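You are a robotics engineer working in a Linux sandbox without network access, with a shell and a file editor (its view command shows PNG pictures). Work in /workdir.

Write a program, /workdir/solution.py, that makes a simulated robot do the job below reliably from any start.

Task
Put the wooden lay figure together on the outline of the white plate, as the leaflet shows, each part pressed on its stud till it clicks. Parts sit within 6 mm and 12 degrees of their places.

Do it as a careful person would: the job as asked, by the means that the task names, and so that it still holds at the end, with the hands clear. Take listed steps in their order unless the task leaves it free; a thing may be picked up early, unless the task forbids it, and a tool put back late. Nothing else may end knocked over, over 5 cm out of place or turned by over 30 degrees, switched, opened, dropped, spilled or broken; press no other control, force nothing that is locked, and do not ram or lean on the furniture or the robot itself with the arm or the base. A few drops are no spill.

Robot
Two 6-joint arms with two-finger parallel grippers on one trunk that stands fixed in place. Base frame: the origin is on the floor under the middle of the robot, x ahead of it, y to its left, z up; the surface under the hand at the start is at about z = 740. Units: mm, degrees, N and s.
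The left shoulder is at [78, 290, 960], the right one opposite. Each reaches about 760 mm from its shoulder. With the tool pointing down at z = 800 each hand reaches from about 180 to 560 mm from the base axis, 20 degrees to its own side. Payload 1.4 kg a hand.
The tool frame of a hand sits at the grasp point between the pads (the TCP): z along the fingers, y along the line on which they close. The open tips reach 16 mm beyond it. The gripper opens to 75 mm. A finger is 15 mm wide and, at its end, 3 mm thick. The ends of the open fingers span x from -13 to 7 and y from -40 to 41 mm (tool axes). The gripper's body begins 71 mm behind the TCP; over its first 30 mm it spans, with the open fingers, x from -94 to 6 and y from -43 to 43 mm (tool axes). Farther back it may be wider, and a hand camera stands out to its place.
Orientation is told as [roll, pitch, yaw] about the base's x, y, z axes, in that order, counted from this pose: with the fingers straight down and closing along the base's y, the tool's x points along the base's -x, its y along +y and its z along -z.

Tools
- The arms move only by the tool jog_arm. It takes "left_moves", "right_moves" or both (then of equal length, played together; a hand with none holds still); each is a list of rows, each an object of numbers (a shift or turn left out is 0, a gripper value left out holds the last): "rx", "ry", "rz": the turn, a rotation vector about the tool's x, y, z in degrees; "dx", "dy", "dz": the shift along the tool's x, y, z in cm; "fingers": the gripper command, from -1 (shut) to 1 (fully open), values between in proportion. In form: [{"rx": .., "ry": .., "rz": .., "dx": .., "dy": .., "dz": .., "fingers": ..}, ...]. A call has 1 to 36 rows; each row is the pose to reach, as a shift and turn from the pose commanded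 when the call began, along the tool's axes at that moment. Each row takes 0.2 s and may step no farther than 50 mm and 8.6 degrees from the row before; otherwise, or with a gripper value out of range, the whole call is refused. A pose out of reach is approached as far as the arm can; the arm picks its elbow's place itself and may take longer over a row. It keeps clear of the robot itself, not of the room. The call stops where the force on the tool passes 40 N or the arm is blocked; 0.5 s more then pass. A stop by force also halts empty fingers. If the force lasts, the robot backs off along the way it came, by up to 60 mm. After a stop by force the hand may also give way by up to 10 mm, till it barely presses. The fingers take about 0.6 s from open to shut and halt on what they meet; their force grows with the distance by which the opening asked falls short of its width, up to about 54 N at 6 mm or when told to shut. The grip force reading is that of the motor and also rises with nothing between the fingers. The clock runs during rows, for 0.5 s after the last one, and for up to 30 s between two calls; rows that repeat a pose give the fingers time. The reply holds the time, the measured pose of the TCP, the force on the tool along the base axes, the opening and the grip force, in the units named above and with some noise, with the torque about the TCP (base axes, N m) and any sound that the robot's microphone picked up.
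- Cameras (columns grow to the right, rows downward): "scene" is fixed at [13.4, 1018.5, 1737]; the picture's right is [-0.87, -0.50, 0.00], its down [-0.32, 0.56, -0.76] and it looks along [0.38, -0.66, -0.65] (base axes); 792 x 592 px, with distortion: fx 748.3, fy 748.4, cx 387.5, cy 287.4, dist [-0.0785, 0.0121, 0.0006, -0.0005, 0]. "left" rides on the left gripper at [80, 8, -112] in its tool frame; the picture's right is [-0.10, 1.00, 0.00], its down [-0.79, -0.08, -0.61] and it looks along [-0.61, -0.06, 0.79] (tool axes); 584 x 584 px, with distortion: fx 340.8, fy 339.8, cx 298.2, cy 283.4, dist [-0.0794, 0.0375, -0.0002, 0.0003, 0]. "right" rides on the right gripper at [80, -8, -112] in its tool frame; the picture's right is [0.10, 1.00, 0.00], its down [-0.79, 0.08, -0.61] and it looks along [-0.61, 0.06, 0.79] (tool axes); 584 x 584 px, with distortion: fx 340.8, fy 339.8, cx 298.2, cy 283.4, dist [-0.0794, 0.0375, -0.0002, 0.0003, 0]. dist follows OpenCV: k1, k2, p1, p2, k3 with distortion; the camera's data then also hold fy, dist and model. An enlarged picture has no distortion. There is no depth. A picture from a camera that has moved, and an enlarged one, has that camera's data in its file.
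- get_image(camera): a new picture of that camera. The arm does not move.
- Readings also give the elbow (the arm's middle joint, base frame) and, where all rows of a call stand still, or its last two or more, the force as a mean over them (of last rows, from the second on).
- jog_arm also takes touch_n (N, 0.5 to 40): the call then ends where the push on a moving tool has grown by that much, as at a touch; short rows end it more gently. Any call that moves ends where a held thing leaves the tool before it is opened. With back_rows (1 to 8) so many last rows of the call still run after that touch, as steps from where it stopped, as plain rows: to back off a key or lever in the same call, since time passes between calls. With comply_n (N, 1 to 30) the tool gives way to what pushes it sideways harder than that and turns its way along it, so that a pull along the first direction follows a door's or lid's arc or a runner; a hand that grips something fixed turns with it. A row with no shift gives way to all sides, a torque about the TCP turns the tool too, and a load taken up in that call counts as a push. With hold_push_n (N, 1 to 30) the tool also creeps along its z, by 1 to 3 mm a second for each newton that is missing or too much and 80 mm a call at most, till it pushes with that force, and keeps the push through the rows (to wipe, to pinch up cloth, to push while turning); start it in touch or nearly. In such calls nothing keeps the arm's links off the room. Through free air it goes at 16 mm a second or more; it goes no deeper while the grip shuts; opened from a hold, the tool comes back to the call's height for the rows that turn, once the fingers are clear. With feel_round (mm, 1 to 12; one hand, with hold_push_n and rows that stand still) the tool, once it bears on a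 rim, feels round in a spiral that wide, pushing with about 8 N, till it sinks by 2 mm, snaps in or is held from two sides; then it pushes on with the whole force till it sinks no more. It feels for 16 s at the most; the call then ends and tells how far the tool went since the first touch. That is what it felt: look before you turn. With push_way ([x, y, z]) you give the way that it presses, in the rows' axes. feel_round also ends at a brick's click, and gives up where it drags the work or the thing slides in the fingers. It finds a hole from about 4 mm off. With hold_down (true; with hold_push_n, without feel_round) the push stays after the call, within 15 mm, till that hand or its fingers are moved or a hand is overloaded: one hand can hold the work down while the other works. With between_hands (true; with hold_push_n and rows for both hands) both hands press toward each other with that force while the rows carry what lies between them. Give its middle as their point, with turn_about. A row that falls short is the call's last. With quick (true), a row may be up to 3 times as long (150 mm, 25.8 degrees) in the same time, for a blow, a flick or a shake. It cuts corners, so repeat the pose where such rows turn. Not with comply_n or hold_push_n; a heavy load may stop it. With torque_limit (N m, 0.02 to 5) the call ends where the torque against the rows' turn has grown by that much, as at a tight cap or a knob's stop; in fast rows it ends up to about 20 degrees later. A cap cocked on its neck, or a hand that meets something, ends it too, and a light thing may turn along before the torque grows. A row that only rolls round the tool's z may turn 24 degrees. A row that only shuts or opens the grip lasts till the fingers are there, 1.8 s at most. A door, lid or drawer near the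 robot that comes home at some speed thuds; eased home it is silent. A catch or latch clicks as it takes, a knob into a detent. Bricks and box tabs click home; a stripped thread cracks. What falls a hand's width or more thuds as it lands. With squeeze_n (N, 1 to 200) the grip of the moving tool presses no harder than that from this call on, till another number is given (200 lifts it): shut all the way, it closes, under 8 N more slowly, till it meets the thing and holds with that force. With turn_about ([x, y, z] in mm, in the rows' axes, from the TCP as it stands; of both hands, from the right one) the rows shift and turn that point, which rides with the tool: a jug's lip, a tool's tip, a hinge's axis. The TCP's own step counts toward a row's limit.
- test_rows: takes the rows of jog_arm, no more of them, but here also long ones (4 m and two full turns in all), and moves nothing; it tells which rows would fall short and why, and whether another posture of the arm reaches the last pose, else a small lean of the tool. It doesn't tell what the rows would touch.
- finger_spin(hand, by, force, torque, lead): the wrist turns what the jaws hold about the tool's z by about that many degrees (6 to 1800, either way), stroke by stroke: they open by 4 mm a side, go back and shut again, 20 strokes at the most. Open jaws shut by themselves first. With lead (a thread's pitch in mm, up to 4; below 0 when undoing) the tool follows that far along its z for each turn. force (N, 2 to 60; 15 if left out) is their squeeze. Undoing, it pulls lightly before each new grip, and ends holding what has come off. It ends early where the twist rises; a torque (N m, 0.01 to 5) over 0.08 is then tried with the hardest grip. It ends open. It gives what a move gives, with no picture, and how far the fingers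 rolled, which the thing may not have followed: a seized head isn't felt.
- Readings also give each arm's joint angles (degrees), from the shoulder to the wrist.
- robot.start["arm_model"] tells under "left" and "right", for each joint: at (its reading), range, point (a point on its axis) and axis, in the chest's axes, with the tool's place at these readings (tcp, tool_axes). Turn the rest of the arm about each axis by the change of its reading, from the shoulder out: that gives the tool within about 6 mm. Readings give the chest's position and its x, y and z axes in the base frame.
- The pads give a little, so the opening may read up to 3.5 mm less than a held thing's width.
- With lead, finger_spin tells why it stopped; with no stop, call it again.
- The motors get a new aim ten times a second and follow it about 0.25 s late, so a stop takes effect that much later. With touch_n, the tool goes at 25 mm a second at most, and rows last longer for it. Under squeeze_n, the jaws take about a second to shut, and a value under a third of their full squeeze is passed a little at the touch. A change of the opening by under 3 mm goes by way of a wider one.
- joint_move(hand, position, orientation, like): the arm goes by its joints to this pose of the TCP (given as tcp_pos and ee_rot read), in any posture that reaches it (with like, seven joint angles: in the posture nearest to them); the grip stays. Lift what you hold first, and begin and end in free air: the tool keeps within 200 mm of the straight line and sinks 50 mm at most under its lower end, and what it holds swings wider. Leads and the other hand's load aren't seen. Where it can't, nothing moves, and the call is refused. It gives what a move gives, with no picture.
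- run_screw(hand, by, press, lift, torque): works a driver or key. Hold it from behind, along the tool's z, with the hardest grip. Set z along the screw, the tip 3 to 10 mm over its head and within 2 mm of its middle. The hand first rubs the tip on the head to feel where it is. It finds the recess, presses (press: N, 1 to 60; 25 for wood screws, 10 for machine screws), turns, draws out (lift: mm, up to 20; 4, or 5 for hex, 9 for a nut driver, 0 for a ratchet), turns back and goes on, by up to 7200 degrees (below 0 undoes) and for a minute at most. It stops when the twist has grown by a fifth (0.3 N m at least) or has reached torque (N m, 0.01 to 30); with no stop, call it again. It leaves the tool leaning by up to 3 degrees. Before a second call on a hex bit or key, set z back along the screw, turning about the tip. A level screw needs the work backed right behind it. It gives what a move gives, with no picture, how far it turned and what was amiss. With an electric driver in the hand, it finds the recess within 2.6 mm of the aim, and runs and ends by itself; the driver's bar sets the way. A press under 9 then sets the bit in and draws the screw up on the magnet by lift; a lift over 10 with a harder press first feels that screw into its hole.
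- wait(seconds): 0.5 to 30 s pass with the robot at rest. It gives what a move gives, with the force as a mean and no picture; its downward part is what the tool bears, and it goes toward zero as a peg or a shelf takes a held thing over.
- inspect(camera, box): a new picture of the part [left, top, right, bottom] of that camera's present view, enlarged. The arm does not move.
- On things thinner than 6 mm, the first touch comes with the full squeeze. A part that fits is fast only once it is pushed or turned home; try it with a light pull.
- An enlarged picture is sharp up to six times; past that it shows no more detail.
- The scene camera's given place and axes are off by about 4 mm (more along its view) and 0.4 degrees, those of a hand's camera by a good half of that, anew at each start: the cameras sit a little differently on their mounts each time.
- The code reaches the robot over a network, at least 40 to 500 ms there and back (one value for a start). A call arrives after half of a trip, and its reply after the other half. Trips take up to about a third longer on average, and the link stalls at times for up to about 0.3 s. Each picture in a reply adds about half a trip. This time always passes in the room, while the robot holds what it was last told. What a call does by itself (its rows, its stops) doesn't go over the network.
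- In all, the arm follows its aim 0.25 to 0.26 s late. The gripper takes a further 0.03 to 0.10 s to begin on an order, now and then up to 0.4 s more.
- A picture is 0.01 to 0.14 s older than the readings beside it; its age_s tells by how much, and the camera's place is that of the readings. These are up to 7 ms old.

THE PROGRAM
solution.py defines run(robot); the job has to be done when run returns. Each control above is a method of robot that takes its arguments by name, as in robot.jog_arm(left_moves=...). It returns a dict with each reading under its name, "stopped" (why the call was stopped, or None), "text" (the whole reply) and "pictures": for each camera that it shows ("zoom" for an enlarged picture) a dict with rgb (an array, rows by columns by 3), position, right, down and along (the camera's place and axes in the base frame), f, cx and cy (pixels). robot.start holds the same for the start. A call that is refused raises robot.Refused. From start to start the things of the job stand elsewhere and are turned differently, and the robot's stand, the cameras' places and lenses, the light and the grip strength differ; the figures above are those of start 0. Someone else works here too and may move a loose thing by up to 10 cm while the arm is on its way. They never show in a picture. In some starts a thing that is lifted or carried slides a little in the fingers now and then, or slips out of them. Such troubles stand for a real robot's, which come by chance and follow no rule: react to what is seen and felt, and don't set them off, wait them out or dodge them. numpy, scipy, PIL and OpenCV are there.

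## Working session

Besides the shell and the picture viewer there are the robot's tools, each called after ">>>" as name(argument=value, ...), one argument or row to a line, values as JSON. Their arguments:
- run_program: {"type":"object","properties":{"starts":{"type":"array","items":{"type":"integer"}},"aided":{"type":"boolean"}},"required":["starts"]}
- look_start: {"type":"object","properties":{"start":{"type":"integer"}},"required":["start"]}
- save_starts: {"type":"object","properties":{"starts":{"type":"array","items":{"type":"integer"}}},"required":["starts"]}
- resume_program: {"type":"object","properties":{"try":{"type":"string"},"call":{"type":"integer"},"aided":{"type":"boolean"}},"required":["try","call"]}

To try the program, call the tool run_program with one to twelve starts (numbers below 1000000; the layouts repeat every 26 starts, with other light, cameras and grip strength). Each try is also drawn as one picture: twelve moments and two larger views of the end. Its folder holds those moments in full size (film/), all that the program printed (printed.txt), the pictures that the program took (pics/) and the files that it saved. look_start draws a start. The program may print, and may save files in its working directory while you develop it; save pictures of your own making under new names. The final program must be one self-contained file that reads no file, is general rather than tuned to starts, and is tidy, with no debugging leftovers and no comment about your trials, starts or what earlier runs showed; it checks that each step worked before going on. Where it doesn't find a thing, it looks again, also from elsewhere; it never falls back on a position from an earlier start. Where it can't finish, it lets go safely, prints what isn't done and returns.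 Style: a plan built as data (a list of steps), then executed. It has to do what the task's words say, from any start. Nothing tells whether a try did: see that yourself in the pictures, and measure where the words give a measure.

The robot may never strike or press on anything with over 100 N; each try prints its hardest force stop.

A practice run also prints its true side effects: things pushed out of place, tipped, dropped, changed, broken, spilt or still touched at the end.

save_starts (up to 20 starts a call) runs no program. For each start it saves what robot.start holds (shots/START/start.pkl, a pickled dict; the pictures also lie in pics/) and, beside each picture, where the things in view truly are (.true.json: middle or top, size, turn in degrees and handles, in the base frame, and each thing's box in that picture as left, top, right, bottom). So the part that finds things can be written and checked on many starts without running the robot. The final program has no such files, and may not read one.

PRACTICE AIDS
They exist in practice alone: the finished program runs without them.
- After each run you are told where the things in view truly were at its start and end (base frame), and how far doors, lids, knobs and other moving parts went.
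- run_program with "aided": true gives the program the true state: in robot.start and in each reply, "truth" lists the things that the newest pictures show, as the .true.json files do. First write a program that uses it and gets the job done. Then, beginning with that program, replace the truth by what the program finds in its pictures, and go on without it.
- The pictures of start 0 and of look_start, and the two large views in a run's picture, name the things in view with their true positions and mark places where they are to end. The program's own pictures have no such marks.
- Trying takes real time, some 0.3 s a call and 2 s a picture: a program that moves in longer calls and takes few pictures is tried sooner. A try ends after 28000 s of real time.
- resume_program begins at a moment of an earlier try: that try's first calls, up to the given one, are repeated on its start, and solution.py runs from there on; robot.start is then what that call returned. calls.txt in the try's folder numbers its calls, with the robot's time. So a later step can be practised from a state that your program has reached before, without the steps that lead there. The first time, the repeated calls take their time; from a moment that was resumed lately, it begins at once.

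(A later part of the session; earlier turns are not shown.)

```bash
cd /workdir; cat src/b_kit.py; cat dev/drive.py; cat dev/brief.py
```

```text
# ------------------------------------------------------------------------------------------------- the kit

LUG_RADIUS, LUG_TOP, EYE_BOTTOM, EYE_TOP, HOLE_RADIUS = 8.0, 7.5, 7.7, 15.5, 3.25
STUD_RADIUS, STUD_TOP, PLATE_STUD_TOP, BODY_START = 2.95, 15.0, 17.0, 9.5
PLATE_CORNERS = np.array([[-226, -95.6], [243.8, -95.6], [243.8, 99], [-226, 99]])
PELVIS_PLAN = np.array([[-20, 17], [-20, -17], [6, -27], [15, -24], [15, 24], [6, 27]])

# Bodies: half widths at nine even stations; height at the start, the highest point and the end; the share of
# the height up to which the sides stand upright.
BODIES = {
    "waist": ([11, 12, 12.7, 13, 13, 13, 12.7, 12, 11], (17.6, 19, 17.6), .48),
    "chest": ([14, 17.1, 20, 22.8, 25, 26.3, 26.9, 26.7, 26], (18, 22, 20), .5),
    "neck": ([7.4, 7.2, 7.05, 7, 7, 7, 7.05, 7.2, 7.4], (17, 17, 17), .47),
    "head": ([7, 10.5, 12.9, 14.3, 14.9, 14.7, 13.9, 11.4, 7.2], (18, 22, 18), .44),
    "thigh": ([9.5, 11.1, 11.9, 11.8, 11.5, 10.8, 10, 9.1, 8], (18, 20, 16.8), .51),
    "shin": ([8.1, 9.4, 10, 9.8, 9.5, 8.8, 8, 7.2, 6.45], (16.7, 18, 15.6), .52),
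    "foot": ([7, 7.85, 8.45, 8.8, 8.95, 8.7, 7.9, 6.4, 4.1], (15.2, 16, 14), .58),
    "upper arm": ([8, 8.8, 9.3, 9.45, 9.35, 9.1, 8.75, 8.15, 7.5], (16.7, 18, 16.2), .52),
    "forearm": ([7.05, 7.85, 8.35, 8.45, 8.15, 7.65, 7.2, 6.6, 6], (15.8, 17, 14.9), .59),
    "hand": ([6, 7, 7.75, 8, 8, 8, 7.75, 7, 6], (14, 16, 14), .59),
    "bag": ([12, 12.95, 13.9, 14.75, 15.6, 16.3, 16.9, 17.5, 18], (14.8, 16, 16), .65),
}

# The leaflet, step by step: the part, what it is pressed onto, where its eye and its far end lie on the outline
# (origin at the plate's stud, x towards the feet), and where its own studs stand.
LEAFLET = [
    ("wooden pelvis", None, (0, 0), (25, 0), [(-30, 0), (25, -18), (25, 18)]),
    ("wooden waist", "wooden pelvis", (-30, 0), (-66, 2), [(-66, 2)]),
    ("wooden chest", "wooden waist", (-66, 2), (-130, 3), [(-130, 3), (-112, -36), (-112, 41)]),
    ("wooden neck", "wooden chest", (-130, 3), (-160, 1), [(-160, 1)]),
    ("wooden head", "wooden neck", (-160, 1), (-207, -2), []),
    ("dark thigh", "wooden pelvis", (25, 18), (103, 44), [(103, 44)]),
    ("pale thigh", "wooden pelvis", (25, -18), (106, -31), [(106, -31)]),
    ("dark shin", "dark thigh", (103, 44), (184, 34), [(184, 34)]),
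    ("pale shin", "pale thigh", (106, -31), (188, -36), [(188, -36)]),
    ("dark foot", "dark shin", (184, 34), (222, 45), []),
    ("pale foot", "pale shin", (188, -36), (225, -50), []),
    ("dark upper arm", "wooden chest", (-112, 41), (-64, 80), [(-64, 80)]),
    ("pale upper arm", "wooden chest", (-112, -36), (-62, -72), [(-62, -72)]),
    ("dark forearm", "dark upper arm", (-64, 80), (-13, 62), [(-13, 62)]),
    ("pale forearm", "pale upper arm", (-62, -72), (-8, -68), [(-8, -68)]),
    ("dark hand", "dark forearm", (-13, 62), (23, 72), []),
    ("pale hand", "pale forearm", (-8, -68), (34, -68), [(34, -68)]),
    ("red bag", "pale hand", (34, -68), (73, -68), []),
]

RIM, CREASE, LINE, BORDER = range(4)  # kinds of contour: against the background, within a part, printed, the plate's edge


def ring(centre, radius, z, n=28):
    a = np.arange(n) * 2 * np.pi / n
    return np.c_[centre[0] + radius * np.cos(a), centre[1] + radius * np.sin(a), np.full(n, z)]


def prism(plan, z0, z1):
    return np.array([[*p[:2], z] for p in plan for z in (z0, z1)], float)


def bar(a, b, z0, z1):
    side = 5 * np.cross(Z, unit([*(b - a)[:2], 0]))[:2]
    return prism([a[:2] + side, a[:2] - side, b[:2] + side, b[:2] - side], z0, z1)


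def stud(at, bottom, top):
    return np.vstack([ring(at, STUD_RADIUS, bottom, 12), ring(at, STUD_RADIUS, top - 2.5, 12), ring(at, 1.45, top, 12)])


def along(polygon, step):
    """Evenly spaced points and tangents round a closed polygon."""
    points, tangents = [], []
    for a, b in zip(polygon, np.roll(polygon, -1, 0)):
        n = max(1, round(norm(b - a) / step))
        points.append(a + np.outer((np.arange(n) + .5) / n, b - a))
        tangents.append(np.tile(unit(b - a), (n, 1)))
    return np.vstack(points), np.vstack(tangents)


class Solid:
    """A convex piece."""

    def __init__(self, points):
        self.hull = ConvexHull(points)
        self.points = self.hull.points[self.hull.vertices]
        self.planes = np.unique(self.hull.equations.round(3), axis=0)
        self.centre = (self.points.min(0) + self.points.max(0)) / 2
        self.radius = norm(self.points - self.centre, axis=1).max()

    def depth(self, points):
        """How far outside the points lie (below 0: inside)."""
        return (points @ self.planes[:, :3].T + self.planes[:, 3]).max(-1)

    def crossed(self, points, eye, grow):
        """Which lines of sight meet the piece: in front of their point, and anywhere."""
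        front, anywhere = np.zeros((2, len(points)), bool)
        rays = eye - points
        off = norm(np.cross(self.centre - points, rays), axis=1) / norm(rays, axis=1)
        k = np.flatnonzero(off < self.radius + grow + .1)
        if len(k):
            start = points[k] @ self.planes[:, :3].T + self.planes[:, 3]
            rate = rays[k] @ self.planes[:, :3].T + 1e-9
            t = (grow - start) / rate
            enter, leave = np.where(rate < 0, t, -9).max(1), np.where(rate > 0, t, 9).min(1)
            anywhere[k] = enter < leave
            front[k] = anywhere[k] & (leave > 0) & (enter < 1) | (start.max(1) < .1)
        return front, anywhere

    def skin(self, density=3):
        """Points strewn over the surface, so many to the square mm."""
        a, b, c = np.moveaxis(self.hull.points[self.hull.simplices], 1, 0)
        k = np.repeat(np.arange(len(a)), np.ceil(density * norm(np.cross(b - a, c - a), axis=1) / 2).astype(int))
        weights = np.random.default_rng(0).dirichlet([1, 1, 1], len(k)).T[..., None]
        return np.vstack([self.points, weights[0] * a[k] + weights[1] * b[k] + weights[2] * c[k]])

    def edges(self, step):
        """Rows of point, tangent, the normals of the two faces and length along the piece's edges."""
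        hull, rows = self.hull, []
        normals = hull.equations[:, :3]
        for face, (corners, neighbours) in enumerate(zip(hull.simplices, hull.neighbors)):
            for k, other in enumerate(neighbours):
                if other > face and normals[face] @ normals[other] < .99999:
                    a, b = hull.points[corners[k - 1]], hull.points[corners[k - 2]]
                    length = norm(b - a)
                    n = max(1, round(length / step))
                    rest = [*((b - a) / length), *normals[face], *normals[other], length / n]
                    rows += [[*(a + (i + .5) / n * (b - a)), *rest] for i in range(n)]
        return np.array(rows)


@dataclass
class Contour:
    points: np.ndarray
    normals: np.ndarray  # across both the edge and the line of sight, outwards
    kinds: np.ndarray
    lengths: np.ndarray

    def __getitem__(self, k):
        return Contour(self.points[k], self.normals[k], self.kinds[k], self.lengths[k])

    def moved(self, T):
        return Contour(apply(T, self.points), self.normals @ T[:3, :3].T, self.kinds, self.lengths)

    @staticmethod
    def of(points, tangents, outwards, kinds, lengths, eye):
        normals = unit(np.cross(tangents, eye - points))
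        normals *= np.where((normals * outwards).sum(1) < 0, -1, 1)[:, None]
        return Contour(points, normals, kinds, lengths)

    @staticmethod
    def joined(contours):
        return Contour(*(np.concatenate(field) for field in zip(*(vars(c).values() for c in contours))))


class Shape:
    """Convex pieces, with the rims of a hole through them at the given heights."""

    def __init__(self, pieces, hole=()):
        self.solids = [Solid(p) for p in pieces]
        self.corners = np.vstack([s.points for s in self.solids])
        self.middle = (self.corners.min(0) + self.corners.max(0)) / 2
        self.radius = norm(self.corners - self.middle, axis=1).max()
        edges = [s.edges(1.0) for s in self.solids]
        owners = [np.full(len(e), i) for i, e in enumerate(edges)]
        for z, up in zip(hole, (-Z, Z)):
            points, tangents = along(ring((0, 0), HOLE_RADIUS, z, 20), 9)
            edges.append(np.c_[points, tangents, np.tile([*up, *up, 1.5], (len(points), 1))])
            owners.append(np.full(len(points), -1))
        self.edge, self.owner = np.vstack(edges), np.concatenate(owners)
        self.sharp = ((self.edge[:, 6:9] * self.edge[:, 9:12]).sum(1) < .6) | (self.owner < 0)

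    @cached_property
    def skin(self):
        return np.vstack([s.skin() for s in self.solids])

    def pieces(self, T, grow=0.):
        return [apply(T, s.points + grow * unit(s.points - s.centre) if grow else s.points) for s in self.solids]

    def hides(self, points, eye, grow):
        hidden = np.zeros(len(points), bool)
        rays = eye - points
        k = np.flatnonzero(norm(np.cross(self.middle - points, rays), axis=1) < (self.radius + grow) * norm(rays, axis=1))
        if len(k):
            for solid in self.solids:
                hidden[k] |= solid.crossed(points[k], eye, grow)[0]
        return hidden

    def contour(self, eye):
        rays = eye - self.edge[:, :3]
        first, second = (self.edge[:, 6:9] * rays).sum(1) > 0, (self.edge[:, 9:12] * rays).sum(1) > 0
        k = np.flatnonzero((first != second) | (self.sharp & first & second))
        edge, owner, rim = self.edge[k], self.owner[k], (first != second)[k]
        seen = np.ones(len(k), bool)
        for i, solid in enumerate(self.solids):
            others = np.flatnonzero((owner != i) & seen)
            lifted = edge[others, :3] + .2 * edge[others, 6:9] * (owner[others, None] < 0)
            front, anywhere = solid.crossed(lifted, eye, -.05)
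            seen[others[front]] = False
            rim[others[anywhere]] = False
        edge = edge[seen]
        return Contour.of(edge[:, :3], edge[:, 3:6], edge[:, 6:9] + edge[:, 9:12], np.where(rim[seen], RIM, CREASE),
                          edge[:, 12], eye)


class Part(Shape):
    """A part in its own frame: the origin under its eye, x along it, z up."""

    def __init__(self, name, parent, eye, end, studs):
        self.name, self.parent = name, parent
        shade, self.kind = name.split(" ", 1)
        self.colour = "pale" if shade == "wooden" else shade
        way = np.subtract(end, eye)
        self.length = norm(way)
        self.seat = pose(turn(Z * np.degrees(np.arctan2(way[1], way[0]))), [*eye, 0])
        self.studs = [apply(inv(self.seat), [*s, 0]) for s in studs]
        if self.kind == "pelvis":
            self.plan, hole = PELVIS_PLAN, (0, 20)
            top = self.plan.mean(0) + .8 * (self.plan - self.plan.mean(0))
            pieces = [np.vstack([prism(self.plan, 0, 15.2), prism(top, 20, 20)])]
        else:
            widths, heights, upright = BODIES[self.kind]
            xs = np.linspace(BODY_START, self.length - (BODY_START if studs else 0), 9)
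            self.plan = np.vstack([np.c_[xs, np.negative(widths)], np.c_[xs, widths][::-1]])
            hole = EYE_BOTTOM, EYE_TOP
            pieces = [self.body(xs, np.array(widths), heights, upright),
                      prism(ring((0, 0), LUG_RADIUS, 0), EYE_BOTTOM, EYE_TOP), bar(4 * X, 11.5 * X, EYE_BOTTOM, EYE_TOP)]
        for at in self.studs:
            inwards = -np.sign(at[1]) * Y if abs(at[1]) > 30 else -np.sign(at[0]) * X
            pieces += [prism(ring(at, LUG_RADIUS, 0), 0, LUG_TOP), stud(at, LUG_TOP, STUD_TOP),
                       bar(at, at + 16 * inwards, 0, LUG_TOP)]
        super().__init__(pieces, hole)

    @staticmethod
    def body(xs, widths, heights, upright):
        peak = widths.argmax()
        ends = np.where(np.arange(9) < peak, 0, -1)
        swell = (widths - widths[ends]) / np.maximum(widths[peak] - widths[ends], 1e-6)
        low = np.array(heights)[ends]
        arc, sections = np.linspace(0, np.pi, 11), []
        for x, w, h in zip(xs, widths, low + swell.clip(0, 1) * (heights[1] - low)):
            dome = h * (upright + (1 - upright) * np.sin(arc))
            sections += [np.c_[np.full(11, x), w * np.cos(arc), dome], [[x, w, 0], [x, -w, 0]]]
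        return np.vstack(sections)


class Plate(Shape):
    """The white plate: its printed outline, its edges and its stud."""

    def __init__(self, parts):
        super().__init__([stud((0, 0), 0, PLATE_STUD_TOP)])
        self.figures = [apply(p.seat, np.c_[p.plan, np.zeros(len(p.plan))]) for p in parts]
        self.figures += [ring(p.seat[:2, 3], 7.92, 0, 36) for p in parts]
        lines = [along(f, 1.5) for f in self.figures]
        border = along(np.c_[PLATE_CORNERS, np.zeros(4)], 3)
        self.points, self.tangents = (np.vstack(x) for x in zip(*lines, border))
        self.kinds = np.where(np.arange(len(self.points)) < len(self.points) - len(border[0]), LINE, BORDER)

    def contour(self, eye):
        return Contour.of(self.points, self.tangents, np.cross(self.tangents, Z), self.kinds,
                          np.full(len(self.points), 1.5), eye)


PARTS = {row[0]: Part(*row) for row in LEAFLET}
PLATE = Plate(PARTS.values())


from aid import *
import aid, traceback, functools, sys, resource
CLOCK=[time.time()]; JOB=[None]; PIC=[0]
def log(*a): print('[%d %4.0f]'%(JOB[0].robot.n if JOB[0] else 0,time.time()-CLOCK[0]),*a,flush=True)
def wrap(cls,name,after=None,before=None):
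    f=getattr(cls,name)
    @functools.wraps(f)
    def g(s,*a,**k):
        if before: before(s,*a,**k)
        r=f(s,*a,**k)
        if after: after(s,r,*a,**k)
        return r
    setattr(cls,name,g)
def keep(view,items,name):
    PIC[0]+=1; os.makedirs('dbg',exist_ok=True); cv2.imwrite('dbg/%04d_%s.jpg'%(JOB[0].robot.n,name.replace(' ','_')),overlay(view,items),[1,88])
    nm=lambda sh:getattr(sh,'name','plate' if sh is PLATE else 'gripper')
    with open('fits.pkl','ab') as f: pickle.dump(dict(n=JOB[0].robot.n,tag=name,f=view.f,centre=view.centre,cam=view.T,width=JOB[0].busy and JOB[0].busy.width,blind=[(nm(a),b) for a,b in view.blind],
        group=[(nm(a),b) for a,b in items[0][0]],T=items[0][1],others=[(nm(a),b) for a,b in (items[0][2] if len(items[0])>2 else [])],png=cv2.imencode('.jpg',view.rgb[:,:,::-1],[1,97])[1]),f)
LAST={}
wrap(View,'fit',lambda s,r,*a,**k:LAST.setdefault('fits',[]).append(r))
def best():
    f=max(LAST.pop('fits',[Fit(I4,0,0,0)]),key=lambda f:f.share); return '%.2f/%.0f'%(f.share,f.seen)
def clear(*a,**k): LAST.pop('fits',None)
def b_sight(s,arm,view,*a,**k): clear(); LAST['rel']=inv(s.plate)@arm.tool
def a_sight(s,r,arm,view,*a,**k):
    log('   sight',arm.hand[0],r,best(),twist_between(LAST['rel'],inv(s.plate)@arm.tool))
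    if not r or k.get('bare_first'): keep(view,[([(PLATE,I4)]+[(PARTS[n],T) for n,T in s.placed.items()],s.plate)],'sight')
wrap(World,'sight_plate',a_sight,b_sight)
def a_refit(s,r,view,name,T,*a):
    log('   refit',name,best(),None if r is None else twist_between(T,r)); keep(view,[([(PARTS[name],I4)],T if r is None else r)],'refit_'+name)
wrap(World,'refit',a_refit,clear)
def b_load(s,*a,**k): clear(); LAST['G']=s.load.tool
def a_load(s,r,arm,view,*a):
    log('   load',r,best(),twist_between(I4,LAST['G']@inv(s.load.tool))); b=view.blind.pop(); keep(view,[([(s.load.part,I4)],view.T@b[1])],'load_'+s.load.part.name); view.blind.append(b)
wrap(World,'refit_load',a_load,b_load)
def b_pl(s,view,name,*a): clear(); LAST['P']=s.placed[name]
def a_pl(s,r,view,name,*a):
    d=twist_between(LAST['P'],s.placed[name])[2:5]; log('   placed',name,r,best(),d,'off',np.array(s.off_outline(name)))
    if not r or abs(d).max()>1.2: keep(view,[([(PARTS[name],I4)],s.plate@s.placed[name],s.things(name))],'placed_'+name)
wrap(Job,'refit_placed',a_pl,b_pl)
def a_study(s,r,spot,names):
    o=sorted(r,key=lambda k:-r[k].score); log('   study',spot.round(),[(k,round(float(r[k].share),2),round(float(r[k].score),2),int(tilt(r[k].T))) for k in o[:2]])
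wrap(World,'study',a_study)
def a_plan(s,r,name,later=None):
    arm,g,o,lim=r; T=s.loose[name]; tip=apply(g.T,[1.2,0,16])
    log(' plan',name,arm.hand,'at',T[:3,3].round(),'tilt %.0f'%tilt(T),'tip',tip,'lean %.0f'%np.degrees(np.arcsin(-g.T[2,0])),'w %.1f open %.1f cost %.1f'%(g.width,o,g.cost),'slack %.0f'%arm.slack(T@g.T),'direct' if lim else 'staged')
wrap(Job,'pick_plan',a_plan)
wrap(Job,'put_down_plan',lambda s,r,*a,**k:log('   spot cost %.1f'%r[0],None if r[1] is None else r[1][:3,3].round()))
wrap(Job,'seating',lambda s,r,name:log('   seating',np.array(r)))
wrap(Job,'insert',lambda s,r,name,*a:log(' inserted',name,name in s.placed,'open',s.open_joints(),'of',len(s.placed)),lambda s,name,*a:log(' insert',name,s.busy.hand,'slack %.0f'%s.busy.slack(s.plate@s.seat_of(name)@s.load.tool)))
RNG=np.random.default_rng()
def b_press(s,name,force): LAST['press']=[]; LAST['s0']=len(s.sounds); LAST['new']=not s.clicked(name)
def a_press(s,r,name,force): log(' pressed',name,s.busy.hand,'style',1,'new' if LAST['new'] else 'again','limit',force,'heard','+'.join(s.sounds[LAST['s0']:]) or '-','open',s.open_joints(),'steps',LAST.pop('press'))
wrap(Job,'press',a_press,b_press)
def b_nudge(s,by,**k): LAST['z0']=s.read[2,3]; LAST['f0']=s.force[2]
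wrap(Arm,'nudge',lambda s,r,by,**k:'press' in LAST and LAST['press'].append(('%.1f '%LAST['f0'] if not LAST['press'] else '')+'%.1f/%.1f/%.1f'%(-by[2],LAST['z0']-s.read[2,3],s.force[2])),b_nudge)
wrap(World,'search',None,lambda s,name,near:log(' SEARCH',name,near.round()))
wrap(Arm,'grip',lambda s,r,o,**k:log('   grip %.1f -> %.1f'%(o,s.width),s.force,'aim',twist_between(s.read,s.aim)))
def a_seat(s,r,arm,n):
    mouth=EYE_BOTTOM*Z*bool(PARTS[n].parent); S=s.plate@s.seat_of(n); T=s.load.at(arm)
    log('     EYE',apply(T,mouth)-apply(S,mouth),'turn',twist_between(S,T)[:3]@S[:3,:3],'F',arm.force,r)
wrap(Job,'look_at_seat',a_seat)
wrap(Job,'hand_over',lambda s,r,g:log(' handed over'),lambda s,g:log(' HANDOVER',s.load.part.name))
wrap(Job,'slide',lambda s,r,n,arm,tool,at,way:log(' SLID',n,LAST['from'].round(),'to',apply(s.loose[n],PARTS[n].middle).round(),'tilt %.0f hd %.0f'%(tilt(s.loose[n]),heading(s.loose[n])),'at',at,'way',way,'tip',apply(tool,16*Z),'z',(100*tool[:3,2]).round()),lambda s,n,*a:LAST.update({'from':apply(s.loose[n],PARTS[n].middle)}))
wrap(Job,'unload',None,lambda s:log(' UNLOAD'))
wrap(Job,'turn_joint',lambda s,r,n,a:log(' turned',n,s.off_outline(n),'heading off %.1f'%wrapped(heading(s.placed[n])-heading(PARTS[n].seat))),lambda s,n,a:log(' TURN JOINT',n,'by %.1f'%a,s.off_outline(n),'heading off %.1f'%wrapped(heading(s.placed[n])-heading(PARTS[n].seat))))
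wrap(Job,'measure_figure',lambda s,r,n:log(' figure: unseen',r,'off',np.array([s.off_outline(n)[0] for n in s.placed])))
NOTES=[]
def noted(e,*a): Exception.__init__(e,*a); log('SETBACK',e); NOTES.append('%d %s'%(JOB[0].robot.n,e))
Setback.__init__=noted; PLAN=BUILDING+CLOSING
wrap(Arm,'find_fingers',lambda s,r:log('   fingers',r,best(),(s.mount@inv(s.camera))[:3,3]),clear)
class Late(Exception): pass
def late(*a,**k):
    if time.time()-CLOCK[0]>LAST['cap']: raise Late()
wrap(World,'travel',None,late)
def twist_test(s,joint,angle):
    if not LAST.get(joint): LAST[joint]=1; s.turn_joint(joint,angle); s.fasten(joint)
    s.straighten()
Job.twist_test=twist_test
def checkpoint(job,i):
    robot=job.robot; job.robot=None
    for a in job.arms: a.robot=None; a.reply=None
    os.makedirs('ck',exist_ok=True)
    st=dict(vars(job)); st['belief']=vars(job.belief); st['bench']=job.bench and vars(job.bench); st['busy']=job.busy and job.arms.index(job.busy)
    st['arms']=[{k:v for k,v in vars(a).items() if k not in('belief','sounds')} for a in job.arms]; st['load']=None
    pickle.dump((st,i,robot.n),open('ck/%02d_%04d.pkl'%(i,robot.n),'wb'))
    job.robot=robot
    for a in job.arms: a.robot=robot
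def restore(robot,path):
    st,i,n=pickle.load(open(path,'rb')); job=Job.__new__(Job); vars(job).update(st); job.robot=robot; robot.n=n
    job.belief=Belief(); vars(job.belief).update(st['belief'])
    job.bench=Bench.__new__(Bench); vars(job.bench).update(st['bench']); job.arms=[]
    r=robot.wait(seconds=.5)
    for d in st['arms']:
        a=Arm.__new__(Arm); vars(a).update(d); a.robot,a.belief,a.sounds=robot,job.belief,job.sounds; a.take(r); job.arms.append(a)
    job.busy=None if st['busy'] is None else job.arms[st['busy']]; job.load=st['load'] and (PARTS[st['load'][0]],st['load'][1])
    return job,i
def drive(robot,resume=None,stop=None,plan=None,style=None,cap=75):
    robot=Spy(robot); CLOCK[0]=time.time(); out=open('log.txt','w'); real=sys.stdout; sys.stdout=out; notes=NOTES; notes.clear(); LAST['cap']=60*cap; LAST['style']=style
    job,first=restore(robot,resume) if resume else (Job(robot),0); JOB[0]=job
    try:
        for i,(step,*args) in list(enumerate(plan or PLAN))[first:stop]:
            if i: checkpoint(job,i)
            log('STEP',i,step,args)
            if job.attempt(step,*args): notes.append('GAVE UP'); [job.attempt(*c) for c in CLOSING if (step,) not in CLOSING]; break
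    except Late: notes.append('LATE')
    except Exception: traceback.print_exc(file=out); notes.append(traceback.format_exc()[-300:])
    out.flush(); sys.stdout=real
    off=np.array([job.off_outline(n) for n in job.placed] or [[0,0]]).max(0)
    print('step %d placed %d open %d snaps %d pops %d off %.1f mm %.1f deg calls %d real %.0f cpu %.0f mem %d'%(i,len(job.placed),job.open_joints(),job.sounds.count('snap'),job.sounds.count('pop'),*off,robot.n,time.time()-CLOCK[0],time.process_time(),resource.getrusage(0).ru_maxrss//1024),*notes[:8],sep=' | ')
    return job
import load; load.FAILED_RECKONING=()
import sys,re
# compact story of a log
for path in sys.argv[1:]:
    out=[]; print('==',path)
    for l in open(path+'/log.txt'):
        l=l.rstrip().replace('wooden ','').replace('pale ','p.').replace('dark ','d.').replace('upper arm','uarm')
        m=re.match(r"\[(\d+) +(\d+)\] (.*)",l); n=m and m.group(1); t=m.group(3).strip() if m else l.strip()
        if t.startswith('STEP'): out.append('|%s %s'%(n,re.sub(r"STEP \d+ |assemble |[\[\]']","",t).strip()+':'))
        elif t.startswith('!!'):
            c=re.match(r"!! call (\d+)",t).group(1); w=re.findall(r'snap|pop|thud|left the tool|\d+ N|out of reach|blocked',t); out.append('S' if w==['snap'] else '<%s@%s>'%('+'.join(w),c))
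        elif t.startswith('inserted'): out.append('i' if 'True' in t else 'INSFAIL@'+n)
        elif t.startswith('pressed'): out.append('p'+t[t.find('style')+6]+('' if ' new ' in t else '('+re.sub(r' (left|right) style.*','',t[8:])+')'))
        elif t.startswith('plan'): out.append(('R' if ' right at' in t else 'L')+('*' if 'staged' in t else ''))
        elif re.match('SETBACK|SLID|SEARCH|HANDOVER|UNLOAD|TURN|Traceback',t): out.append('{%s %s}'%(n,t[:52]))
    print(' '.join(out))
```

```bash
cd /workdir; ls runs/039_start69; grep -n "" runs/039_start69/log.txt | grep -n -i "neck" | head -40
```

```text
calls.txt
ck
dbg
film
film.png
fits.pkl
log.txt
pics
printed.txt
solution.py
28:28:[58  101]    study [491. 188. 755.] [('wooden neck', 0.79, 0.88, 0), ('pale foot', 0.61, 0.72, 0)]
31:31:[63  108]    study [460. 353. 755.] [('pale foot', 0.96, 0.97, 0), ('wooden neck', 0.47, 0.67, 0)]
95:95:[157  262]  plan wooden neck left at [480. 175. 751.] tilt 0 tip [12.9  0.   3. ] lean -0 w 14.4 open 30.4 cost 0.0 slack 36 staged
96:96:[159  265]    refit wooden neck 0.74/298 [ 0.1 -0.2  0.   0.3  0.5 -1.5]
102:102:[171  280]    refit wooden neck 0.75/291 [ 0.2 -0.1 -0.2  1.4 -0.5  1.5]
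271:271:[348  531] STEP 6 assemble ['wooden neck']
272:272:[348  533]  plan wooden neck left at [520. 500. 741.] tilt 0 tip [17.1 -0.   3. ] lean -0 w 14.4 open 30.4 cost 0.0 slack 21 direct
273:273:[350  536]    refit wooden neck 0.77/319 [-0.  -0.  -0.  -0.9 -0.8 -1.2]
276:276:[355  540]  insert wooden neck left slack 39
303:303:[373  570]    placed wooden neck True 0.67/312 [ 0.1  0.4 -0.5] off [0.2 0.3]
304:304:[373  570]  inserted wooden neck True open 2 of 4
307:307:[385  584]    placed wooden neck True 0.69/308 [-0.3  0.1 -0. ] off [0.2 0. ]
308:308:[385  584]  pressed wooden neck left style 1 new limit 16 heard - open 2 steps ['-0.4 8.0/5.8/5.6', '2.0/0.0/6.5', '2.0/0.5/8.1', '2.0/0.7/11.9', '2.0/0.5/16.2']
311:311:[398  599]    placed wooden neck True 0.75/307 [ 0.1 -0.   0. ] off [0.2 0.1]
312:312:[398  599]  pressed wooden neck left style 1 new limit 16 heard - open 2 steps ['1.6 7.7/5.5/7.2', '2.0/0.5/9.7', '2.0/0.5/13.3', '2.0/0.6/16.1', '2.0/0.5/16.6', '3.0/0.6/19.0']
315:315:[411  615]    placed wooden neck True 0.69/308 [-0.1 -0.   0. ] off [0.3 0.1]
316:316:[411  615]  pressed wooden neck left style 1 new limit 16 heard - open 2 steps ['1.2 7.2/5.1/7.3', '2.0/0.2/9.8', '2.0/0.5/10.4', '2.0/0.5/15.2', '2.0/0.5/15.1', '3.0/0.6/18.0']
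317:317:[411  616]  plan wooden neck left at [457. 133. 758.] tilt 0 tip [15.5 -0.   3.9] lean 10 w 14.4 open 30.4 cost 0.1 slack 45 direct
318:318:[413  618]    refit wooden neck 0.71/307 [-0.3  0.4 -0.1  0.5 -0.7  1.3]
321:321:[419  623]  insert wooden neck left slack 45
341:341:[433  644]    placed wooden neck True 0.65/307 [ 0.2  1.  -0.3] off [0.6 0.3]
342:342:[433  644]  inserted wooden neck True open 2 of 4
347:347:[443  656]    placed wooden neck True 0.74/300 [-0.1 -0.2  0.1] off [0.5 0.2]
348:348:[443  656]  pressed wooden neck left style 1 new limit 16 heard pop+snap open 2 steps ['0.2 6.8/3.9/3.9', '2.0/0.9/8.0', '2.0/0.5/10.1', '2.0/0.3/10.6', '2.0/0.6/13.4']
368:368:[493  727]    placed wooden neck True 0.69/306 [-0.2 -0.1  0. ] off [0.4 0. ]
369:369:[493  727]  pressed wooden neck left style 1 again limit 9 heard - open 1 steps ['0.9 6.1/4.2/4.2', '2.0/0.2/5.1', '2.0/0.3/9.1', '2.0/0.4/11.1']
394:394:[554  800]    placed wooden neck True 0.72/307 [ 0.  -0.1  0.1] off [0.4 0. ]
395:395:[554  800]  pressed wooden neck left style 1 again limit 9 heard - open 1 steps ['0.8 6.8/4.8/2.9', '2.0/0.5/7.4', '2.0/0.4/7.0', '2.0/0.5/12.2']
424:424:[633  893]    placed wooden neck True 0.71/308 [-0.1 -0.   0.1] off [0.5 0.1]
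425:425:[633  893]  pressed wooden neck left style 1 again limit 9 heard - open 1 steps ['1.0 6.3/4.0/4.0', '2.0/0.5/5.9', '2.0/0.7/9.2', '2.0/0.3/10.0', '2.0/0.4/12.5']
440:440:[681  970]    placed wooden neck True 0.74/308 [-0.  -0.   0.1] off [0.6 0.1]
441:441:[681  970]  pressed wooden neck left style 1 again limit 14 heard - open 1 steps ['0.0 6.5/4.4/5.2', '2.0/0.3/8.5', '2.0/0.5/9.3', '2.0/0.5/11.0', '2.0/0.4/14.6']
470:470:[759 1066]    placed wooden neck True 0.72/302 [-0.  -0.   0.1] off [0.7 0.1]
471:471:[759 1066]  pressed wooden neck left style 1 again limit 9 heard - open 1 steps ['0.5 7.1/4.8/3.8', '2.0/0.4/5.3', '2.0/0.6/7.4', '2.0/0.3/11.4']
486:486:[803 1122]    placed wooden neck True 0.75/308 [ 0.  0. -0.] off [0.7 0.1]
487:487:[803 1122]  pressed wooden neck left style 1 again limit 14 heard - open 1 steps ['0.1 7.1/4.8/3.0', '2.0/0.4/4.8', '2.0/0.7/7.1', '2.0/0.2/8.9', '2.0/0.4/14.4']
529:529:[907 1255]    placed wooden neck True 0.72/307 [-0.1 -0.   0.1] off [0.7 0.2]
530:530:[907 1255]  pressed wooden neck left style 1 again limit 9 heard - open 1 steps ['0.0 6.7/4.8/4.7', '2.0/0.4/6.5', '2.0/0.1/8.2', '2.0/0.3/9.7']
545:545:[951 1306]    placed wooden neck True 0.71/308 [ 0.1 -0.   0. ] off [0.7 0.1]
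546:546:[951 1306]  pressed wooden neck left style 1 again limit 14 heard - open 1 steps ['-0.1 7.7/5.9/5.9', '2.0/0.3/7.7', '2.0/0.9/10.7', '2.0/0.3/12.9', '2.0/0.4/14.6']
```

```bash
cd /workdir; sed -n 215,375p runs/039_start69/log.txt | cut -c1-230
```

```text
[292  446]    seating [ inf  0.   2.  21.3]
[292  446]    spot cost 6.4 [429. 143. 758.]
[294  450]    load True 0.73/424 [ 0.   0.1  0.  -0.3  0.   0.1]
[296  453]    grip 25.3 -> 25.1 [0.7 0.1 0. ] aim [-0.2  0.1  0.3 -1.  -1.5  1.4]
[298  454]    refit wooden chest 0.65/544 [-0.1  0.2 -0.1 -0.8 -0.1  0.8]
[298  455]  plan wooden chest left at [429. 142. 759.] tilt 0 tip [ 0.5 -0.  10.3] lean 10 w 16.0 open 32.0 cost 2.1 slack 29 direct
[300  459]    refit wooden chest 0.79/667 [-1.   0.2  0.1  1.5 -0.3 -0.3]
[303  462]    grip 0.0 -> 14.7 [-2.2  0.   0.1] aim [-0.2  0.1 -0.2 -2.6 -2.7  1.3]
[305  463]    load True 0.74/625 [-0.1 -0.5  1.   0.4  0.  -0.7]
[305  463]  insert wooden chest left slack 36
[305  463]    seating [ 1.2  0.   2.  25.2]
[307  469]    load True 0.65/623 [-0.9  0.9  0.1 -0.3 -0.1 -0. ]
[307  469]    sight l True 0.89/1269 [-0.   0.  -0.  -0.2  1.   0.6]
[307  469]    placed wooden waist False 0.00/0 [0. 0. 0.] off [0.5 1. ]
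[307  469]    seating [ 1.2  0.   2.  25.2]
[309  472]    load True 0.65/622 [0.5 0.1 0.  0.2 0.  0.5]
[309  472]    sight l True 0.86/1048 [-0.  -0.   0.   0.1  0.   0.2]
[309  472]      EYE [-0.2  1.  11.5] turn [ 0.6 -0.   0.2] F [-0.9  1.4  0. ] (np.True_, True)
[312  480]    load True 0.67/624 [ 0.  0.  0. -0. -0. -0.]
[312  480]    sight l True 0.84/1044 [-0.  -0.  -0.2  1.5 -1.2  0.1]
[312  480]      EYE [-1.4 -0.9  9. ] turn [ 0.7 -0.1  0.2] F [-1.5  0.6  0.2] (np.True_, True)
[314  484]    load True 0.66/624 [ 0.1  0.1 -0.  -0.   0.   0. ]
[314  484]    sight l True 0.85/1059 [ 0.  -0.  -0.   0.2  0.   0.1]
[314  484]      EYE [-0.  -1.1 10.1] turn [0.6 0.  0.2] F [-0.6 -0.3  0.6] (np.True_, True)
[316  487]    load True 0.67/624 [ 0.  -0.1 -0.   0.   0.   0. ]
[316  487]    sight l True 0.85/1055 [ 0.  -0.  -0.   0.2  0.   0.2]
[316  487]      EYE [ 1.3 -0.7  8.8] turn [ 0.6 -0.   0.1] F [-0.4 -0.7 -0.7] (np.True_, True)
[318  491]    load True 0.67/621 [-0.2 -0.   0.1 -0.  -0.1 -0. ]
[318  491]    sight l True 0.85/1028 [ 0.   0.   0.1 -0.5  0.4 -0.1]
[318  491]      EYE [-0.9  1.   8.4] turn [ 0.5 -0.1  0.2] F [0.9 0.7 1.3] (np.True_, True)
[320  494]    load True 0.66/622 [ 0.3  0.3 -0.1 -0.   0.1  0.1]
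[320  494]    sight l True 0.85/1019 [-0.   0.   0.  -0.4 -0.  -0.4]
[320  494]      EYE [-0.4  1.1  7.9] turn [0.9 0.  0.1] F [ 1.5 -0.9 -0.4] (np.True_, True)
[323  499]    load True 0.69/622 [-0.2 -0.1  0.   0.  -0.  -0.1]
[323  499]    sight l True 0.85/949 [ 0.  -0.1 -0.1  0.8 -0.3  0.3]
[323  499]      EYE [ 0.5 -0.3  2.1] turn [-0.3 -0.2  0.3] F [-1.2  1.   1.3] (np.True_, True)
[324  500]    grip 25.2 -> 24.8 [-1.1  1.1  0.2] aim [-0.1  0.1 -0.2 -1.1 -1.2  1.8]
[326  503]    sight l True 0.83/1369 [-0.   0.1  0.  -0.4  0.3 -0.8]
[326  503]    placed wooden chest True 0.72/666 [-0.2  0.6 -0.1] off [0.3 0.5]
[326  503]  inserted wooden chest True open 1 of 3
[328  506]    sight l True 0.75/1360 [-0.  -0.1  0.  -0.2  0.3 -0. ]
   !! call 332 t 493.3 ['heard: snap, pop']
[334  512]    sight l True 0.73/1919 [ 0.   0.  -0.1  1.4 -0.1 -0.2]
[334  512]    placed wooden chest True 0.68/660 [-0.  -0.3 -0.1] off [0.4 0.5]
[334  512]  pressed wooden chest left style 1 new limit 16 heard snap+pop open 1 steps ['1.0 7.2/4.9/5.0']
[336  514]    sight l True 0.74/1174 [ 0.   0.   0.2 -1.5  0.5  0.2]
   !! call 340 t 504.9 ['heard: snap']
[342  521]    sight l True 0.67/1256 [-0.   0.  -0.1  0.4 -0.1 -0.5]
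[342  521]    placed wooden waist True 0.73/232 [-0.2  0.2 -0. ] off [0.3 0.8]
[342  521]  pressed wooden waist left style 1 again limit 9 heard snap open 0 steps ['0.3 5.8/3.8/5.5']
[345  527]    sight r True 1.00/1815 [ 0.   0.   0.3  0.1 -1.1  0.5]
[345  527]    placed wooden pelvis True 0.75/492 [0.4 0.2 0. ] off [0.1 0.3]
[345  527]    placed wooden waist True 0.88/228 [0.3 0.1 0.2] off [0.2 1.1]
[348  531]    sight l True 1.00/1188 [-0.   0.  -0.3  0.9  0.4  0.2]
[348  531]    placed wooden chest True 0.64/654 [ 0.4  0.3 -0.1] off [0.4 0.1]
[348  531]  figure: unseen [] off [0.1 0.2 0.4]
[348  531] STEP 6 assemble ['wooden neck']
[348  533]  plan wooden neck left at [520. 500. 741.] tilt 0 tip [17.1 -0.   3. ] lean -0 w 14.4 open 30.4 cost 0.0 slack 21 direct
[350  536]    refit wooden neck 0.77/319 [-0.  -0.  -0.  -0.9 -0.8 -1.2]
[353  538]    grip 0.0 -> 14.2 [-1.3 -1.6 -0.5] aim [-0.4  0.2  0.1 -2.4 -2.7  0.2]
[355  540]    load True 0.79/196 [-0.2 -0.2  0.2  0.5 -0.1  0.2]
[355  540]  insert wooden neck left slack 39
[355  540]    seating [ 1.3  0.   2.  24.7]
[357  547]    load True 0.66/196 [-0.5  0.1  0.3 -0.4 -0.1 -0.4]
[357  547]    sight l True 0.72/1067 [ 0.  -0.1  0.2 -1.   0.2  0.2]
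[357  547]    placed wooden chest True 0.69/365 [-0.5  0.  -0. ] off [0.4 0.6]
[357  547]    seating [ 0.8  0.   2.  24.7]
[359  550]    load True 0.72/196 [ 0.6 -0.1 -0.3  0.5  0.2  0.5]
[359  550]    sight l True 0.78/590 [ 0.  -0.1  0.  -0.1  0.5  0. ]
[359  550]      EYE [-0.7  2.  10.5] turn [ 0.5 -0.  -0.5] F [ 0.7  0.9 -0.5] (np.True_, True)
[362  555]    load True 0.77/196 [-0.1  0.   0.1 -0.  -0.  -0. ]
[362  555]    sight l True 0.76/596 [ 0.  -0.1 -0.1  1.  -0.4  0.1]
[362  555]      EYE [-1.5 -0.8  9.1] turn [ 0.5 -0.2 -0.4] F [ 0.   0.2 -0.1] (np.True_, True)
[364  558]    load True 0.78/196 [ 0.3  0.2 -0.  -0.1  0.1 -0.1]
[364  558]    sight l True 0.79/626 [-0.  -0.  -0.1  0.3 -0.4  0.1]
[364  558]      EYE [ 0.5 -1.1  9. ] turn [ 0.8  0.  -0.5] F [-0.1  0.5  0.5] (np.True_, True)
[366  562]    load True 0.74/196 [-0.4 -0.2  0.2  0.1 -0.1  0. ]
[366  562]    sight l True 0.77/631 [ 0.  -0.1 -0.1  1.  -0.   0.4]
[366  562]      EYE [ 0.7 -1.3 10.2] turn [-0.  -0.2 -0.1] F [0.7 0.  5. ] (np.True_, True)
[368  565]    load True 0.73/196 [ 0.   0.8  0.1 -0.3 -0.  -0.1]
[368  565]    sight l True 0.77/621 [-0.   0.   0.  -0.5 -0.  -0.3]
[368  565]      EYE [0.4 0.2 9.1] turn [-0.1  0.6  0.1] F [0.1 0.3 0.7] (np.True_, True)
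[370  568]    load True 0.69/200 [-0.  -2.5 -0.3  1.8 -0.1  1.6]
[370  568]    sight l True 0.78/513 [ 0.1 -0.   0.1 -0.3  0.3  0.3]
[370  568]      EYE [-0.2  1.9  2.8] turn [ 0.  -1.9 -0.2] F [-1.3  0.9  2. ] (np.True_, True)
   !! call 371 t 558.2 ['heard: pop']
[371  569]    grip 24.7 -> 25.2 [-1.8  1.1  0. ] aim [-0.1  0.2  0.1 -1.8 -0.4  1.1]
[373  570]    sight l True 0.78/635 [-0.   0.   0.1 -0.7  0.5 -0.6]
[373  570]    placed wooden neck True 0.67/312 [ 0.1  0.4 -0.5] off [0.2 0.3]
[373  570]  inserted wooden neck True open 2 of 4
[375  572]    sight l True 0.71/1068 [ 0.1 -0.1 -0.1  1.7  0.4  0.1]
[385  584]    sight l True 0.60/919 [ 0.  -0.   0.1  0.9  0.5 -0.6]
[385  584]    placed wooden neck True 0.69/308 [-0.3  0.1 -0. ] off [0.2 0. ]
[385  584]  pressed wooden neck left style 1 new limit 16 heard - open 2 steps ['-0.4 8.0/5.8/5.6', '2.0/0.0/6.5', '2.0/0.5/8.1', '2.0/0.7/11.9', '2.0/0.5/16.2']
[387  587]    sight l True 0.68/1032 [ 0.   0.1 -0.  -0.2  0.   0.1]
[398  599]    sight l True 0.61/917 [-0.  -0.  -0.   1.1 -0.2 -0.7]
[398  599]    placed wooden neck True 0.75/307 [ 0.1 -0.   0. ] off [0.2 0.1]
[398  599]  pressed wooden neck left style 1 new limit 16 heard - open 2 steps ['1.6 7.7/5.5/7.2', '2.0/0.5/9.7', '2.0/0.5/13.3', '2.0/0.6/16.1', '2.0/0.5/16.6', '3.0/0.6/19.0']
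[400  601]    sight l True 0.67/1039 [ 0.1  0.   0.1 -1.   0.6  0.5]
[411  615]    sight l True 0.61/920 [-0.1 -0.  -0.2  1.7 -0.8 -0.5]
[411  615]    placed wooden neck True 0.69/308 [-0.1 -0.   0. ] off [0.3 0.1]
[411  615]  pressed wooden neck left style 1 new limit 16 heard - open 2 steps ['1.2 7.2/5.1/7.3', '2.0/0.2/9.8', '2.0/0.5/10.4', '2.0/0.5/15.2', '2.0/0.5/15.1', '3.0/0.6/18.0']
[411  616]  plan wooden neck left at [457. 133. 758.] tilt 0 tip [15.5 -0.   3.9] lean 10 w 14.4 open 30.4 cost 0.1 slack 45 direct
[413  618]    refit wooden neck 0.71/307 [-0.3  0.4 -0.1  0.5 -0.7  1.3]
[417  621]    grip 0.0 -> 13.7 [0.  0.1 0.8] aim [-0.2  0.3  0.  -1.1 -2.   3.2]
[419  623]    load True 0.75/198 [-0.6 -0.5  0.4  0.4 -0.2 -0.4]
[419  623]  insert wooden neck left slack 45
[419  623]    seating [ 0.8  0.   2.  24.2]
[421  625]    load True 0.75/199 [ 0.3 -0.1  0.   0.1  0.   0.1]
[421  626]    sight l True 0.58/1263 [ 0.  -0.  -0.1 -0.5 -0.7  0.3]
[421  626]    placed wooden chest False 0.35/400 [0. 0. 0.] off [0.4 0.6]
[421  626]    seating [ 0.8  0.   2.  24.2]
[423  629]    load True 0.77/199 [-0.   0.5 -0.   0.4 -0.   0.4]
[423  629]    sight l True 0.62/997 [ 0.   0.  -0.1  1.  -0.3  0.3]
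[423  629]      EYE [ 0.6  0.3 12.4] turn [0.1 0.5 0. ] F [ 0.1 -0.4  0.4] (np.True_, True)
[426  634]    load True 0.77/200 [-0.1 -0.3 -0.1  0.1 -0.  -0. ]
[426  635]    sight l True 0.63/980 [-0.   0.  -0.   0.2 -0.3  0. ]
[426  635]      EYE [0.9 0.6 9.8] turn [-0.   0.1 -0. ] F [-0.2 -0.5  1. ] (np.True_, True)
[428  638]    load True 0.72/200 [-0.1  0.1  0.  -0.1 -0.  -0. ]
[428  639]    sight l True 0.65/947 [ 0.   0.   0.  -0.2  0.2 -0. ]
[428  639]      EYE [-0.4 -0.1  8.9] turn [-0.1  0.2 -0.1] F [-0.4  0.5  0.3] (np.True_, True)
[430  641]    load True 0.71/200 [ 1.4 -0.1 -0.3  0.4  0.3  0.3]
[430  642]    sight l True 0.67/826 [ 0.  -0.   0.  -0.3  0.1  0.1]
[430  642]      EYE [-0.2  0.4  1.8] turn [ 1.2  0.1 -0.3] F [-0.5  0.   1.7] (np.True_, True)
[431  643]    grip 24.2 -> 23.8 [-1.4  0.4 -0.8] aim [-0.4  0.5  0.  -1.9 -1.   3.2]
[433  644]    sight l True 0.68/1070 [-0.1  0.   0.1 -0.9  0.1 -0.9]
[433  644]    placed wooden neck True 0.65/307 [ 0.2  1.  -0.3] off [0.6 0.3]
[433  644]  inserted wooden neck True open 2 of 4
[435  647]    sight l True 0.72/1082 [ 0.1 -0.1 -0.1  1.   0.5  0.2]
   !! call 438 t 642.3 ['heard: pop']
   !! call 441 t 645.3 ['heard: snap']
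[443  656]    sight l True 0.67/917 [-0.   0.1  0.   1.   0.2 -0.9]
[443  656]    placed wooden neck True 0.74/300 [-0.1 -0.2  0.1] off [0.5 0.2]
[443  656]  pressed wooden neck left style 1 new limit 16 heard pop+snap open 2 steps ['0.2 6.8/3.9/3.9', '2.0/0.9/8.0', '2.0/0.5/10.1', '2.0/0.3/10.6', '2.0/0.6/13.4']
[445  658]    sight l True 0.73/1331 [-0.1  0.1  0.  -1.5 -0.6  0.1]
   !! call 449 t 657.7 ['heard: snap']
[451  665]    sight l True 0.74/1951 [-0.1  0.1 -0.1  0.4 -0.7 -0.5]
[451  665]    placed wooden chest True 0.80/553 [-0.2  0.1 -0.1] off [0.6 0.8]
[451  665]  pressed wooden chest left style 1 again limit 9 heard snap open 1 steps ['0.5 7.4/5.6/9.0']
[453  667]    sight l True 0.79/1177 [-0.   0.1  0.2 -1.4  0.7  0.5]
[459  674]    sight l True 0.77/1252 [-0.2  0.2 -0.  -0.2 -0.4 -1. ]
[459  674]    placed wooden waist True 0.69/233 [-0.3  0.1 -0.1] off [0.2 0.8]
[459  674]  pressed wooden waist left style 1 again limit 9 heard - open 1 steps ['-0.1 7.4/5.3/7.0', '2.0/0.3/9.9']
[461  676]    sight l True 0.79/1350 [-0.1  0.1 -0.1  0.1 -1.2 -0.3]
[471  689]    sight l True 0.76/1949 [-0.   0.   0.   0.3 -0.5 -0. ]
[471  689]    placed wooden chest True 0.76/551 [-0.1  0.  -0. ] off [0.6 0.8]
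[471  689]  pressed wooden chest left style 1 again limit 14 heard - open 1 steps ['-0.1 5.4/3.4/4.0', '2.0/-0.1/8.3', '2.0/0.8/9.4', '2.0/0.4/10.8', '2.0/0.2/14.3']
[473  691]    sight l True 0.77/1122 [-0.1  0.1  0.2 -1.6  0.7 -0. ]
[483  715]    sight l True 0.79/1260 [-0.1  0.1 -0.1  0.4 -0.9 -0.5]
[483  715]    placed wooden waist True 0.74/234 [-0.1  0.  -0. ] off [0.3 0.8]
[483  715]  pressed wooden waist left style 1 again limit 14 heard - open 1 steps ['0.0 5.3/3.1/6.6', '2.0/0.4/6.7', '2.0/0.5/8.3', '2.0/0.4/11.1', '2.0/0.5/12.9', '3.0/0.5/17.6']
[485  718]    sight l True 0.68/837 [-0.1  0.   0.2 -0.7 -0.2 -0.4]
[493  727]    sight l True 0.69/951 [-0.   0.1 -0.2  1.3 -0.  -0.8]
[493  727]    placed wooden neck True 0.69/306 [-0.2 -0.1  0. ] off [0.4 0. ]
[493  727]  pressed wooden neck left style 1 again limit 9 heard - open 1 steps ['0.9 6.1/4.2/4.2', '2.0/0.2/5.1', '2.0/0.3/9.1', '2.0/0.4/11.1']
[495  728]    sight l True 0.74/1193 [-0.  -0.  -0.  -0.7 -0.   0.4]
[502  738]    sight l True 0.79/1617 [-0.1  0.  -0.1  0.2 -0.8 -0.6]
[502  738]    placed wooden pelvis True 0.63/479 [-0.7  0.2  0.1] off [0.2 0.4]
[502  738]  pressed wooden pelvis left style 1 again limit 9 heard - open 1 steps ['0.9 6.2/4.3/5.1', '2.0/0.8/4.9', '2.0/0.4/11.6']
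[504  740]    sight l True 0.81/1346 [-0.1  0.1 -0.1  0.1 -1.2 -0.6]
   !! call 511 t 737.5 ['heard: pop']
```

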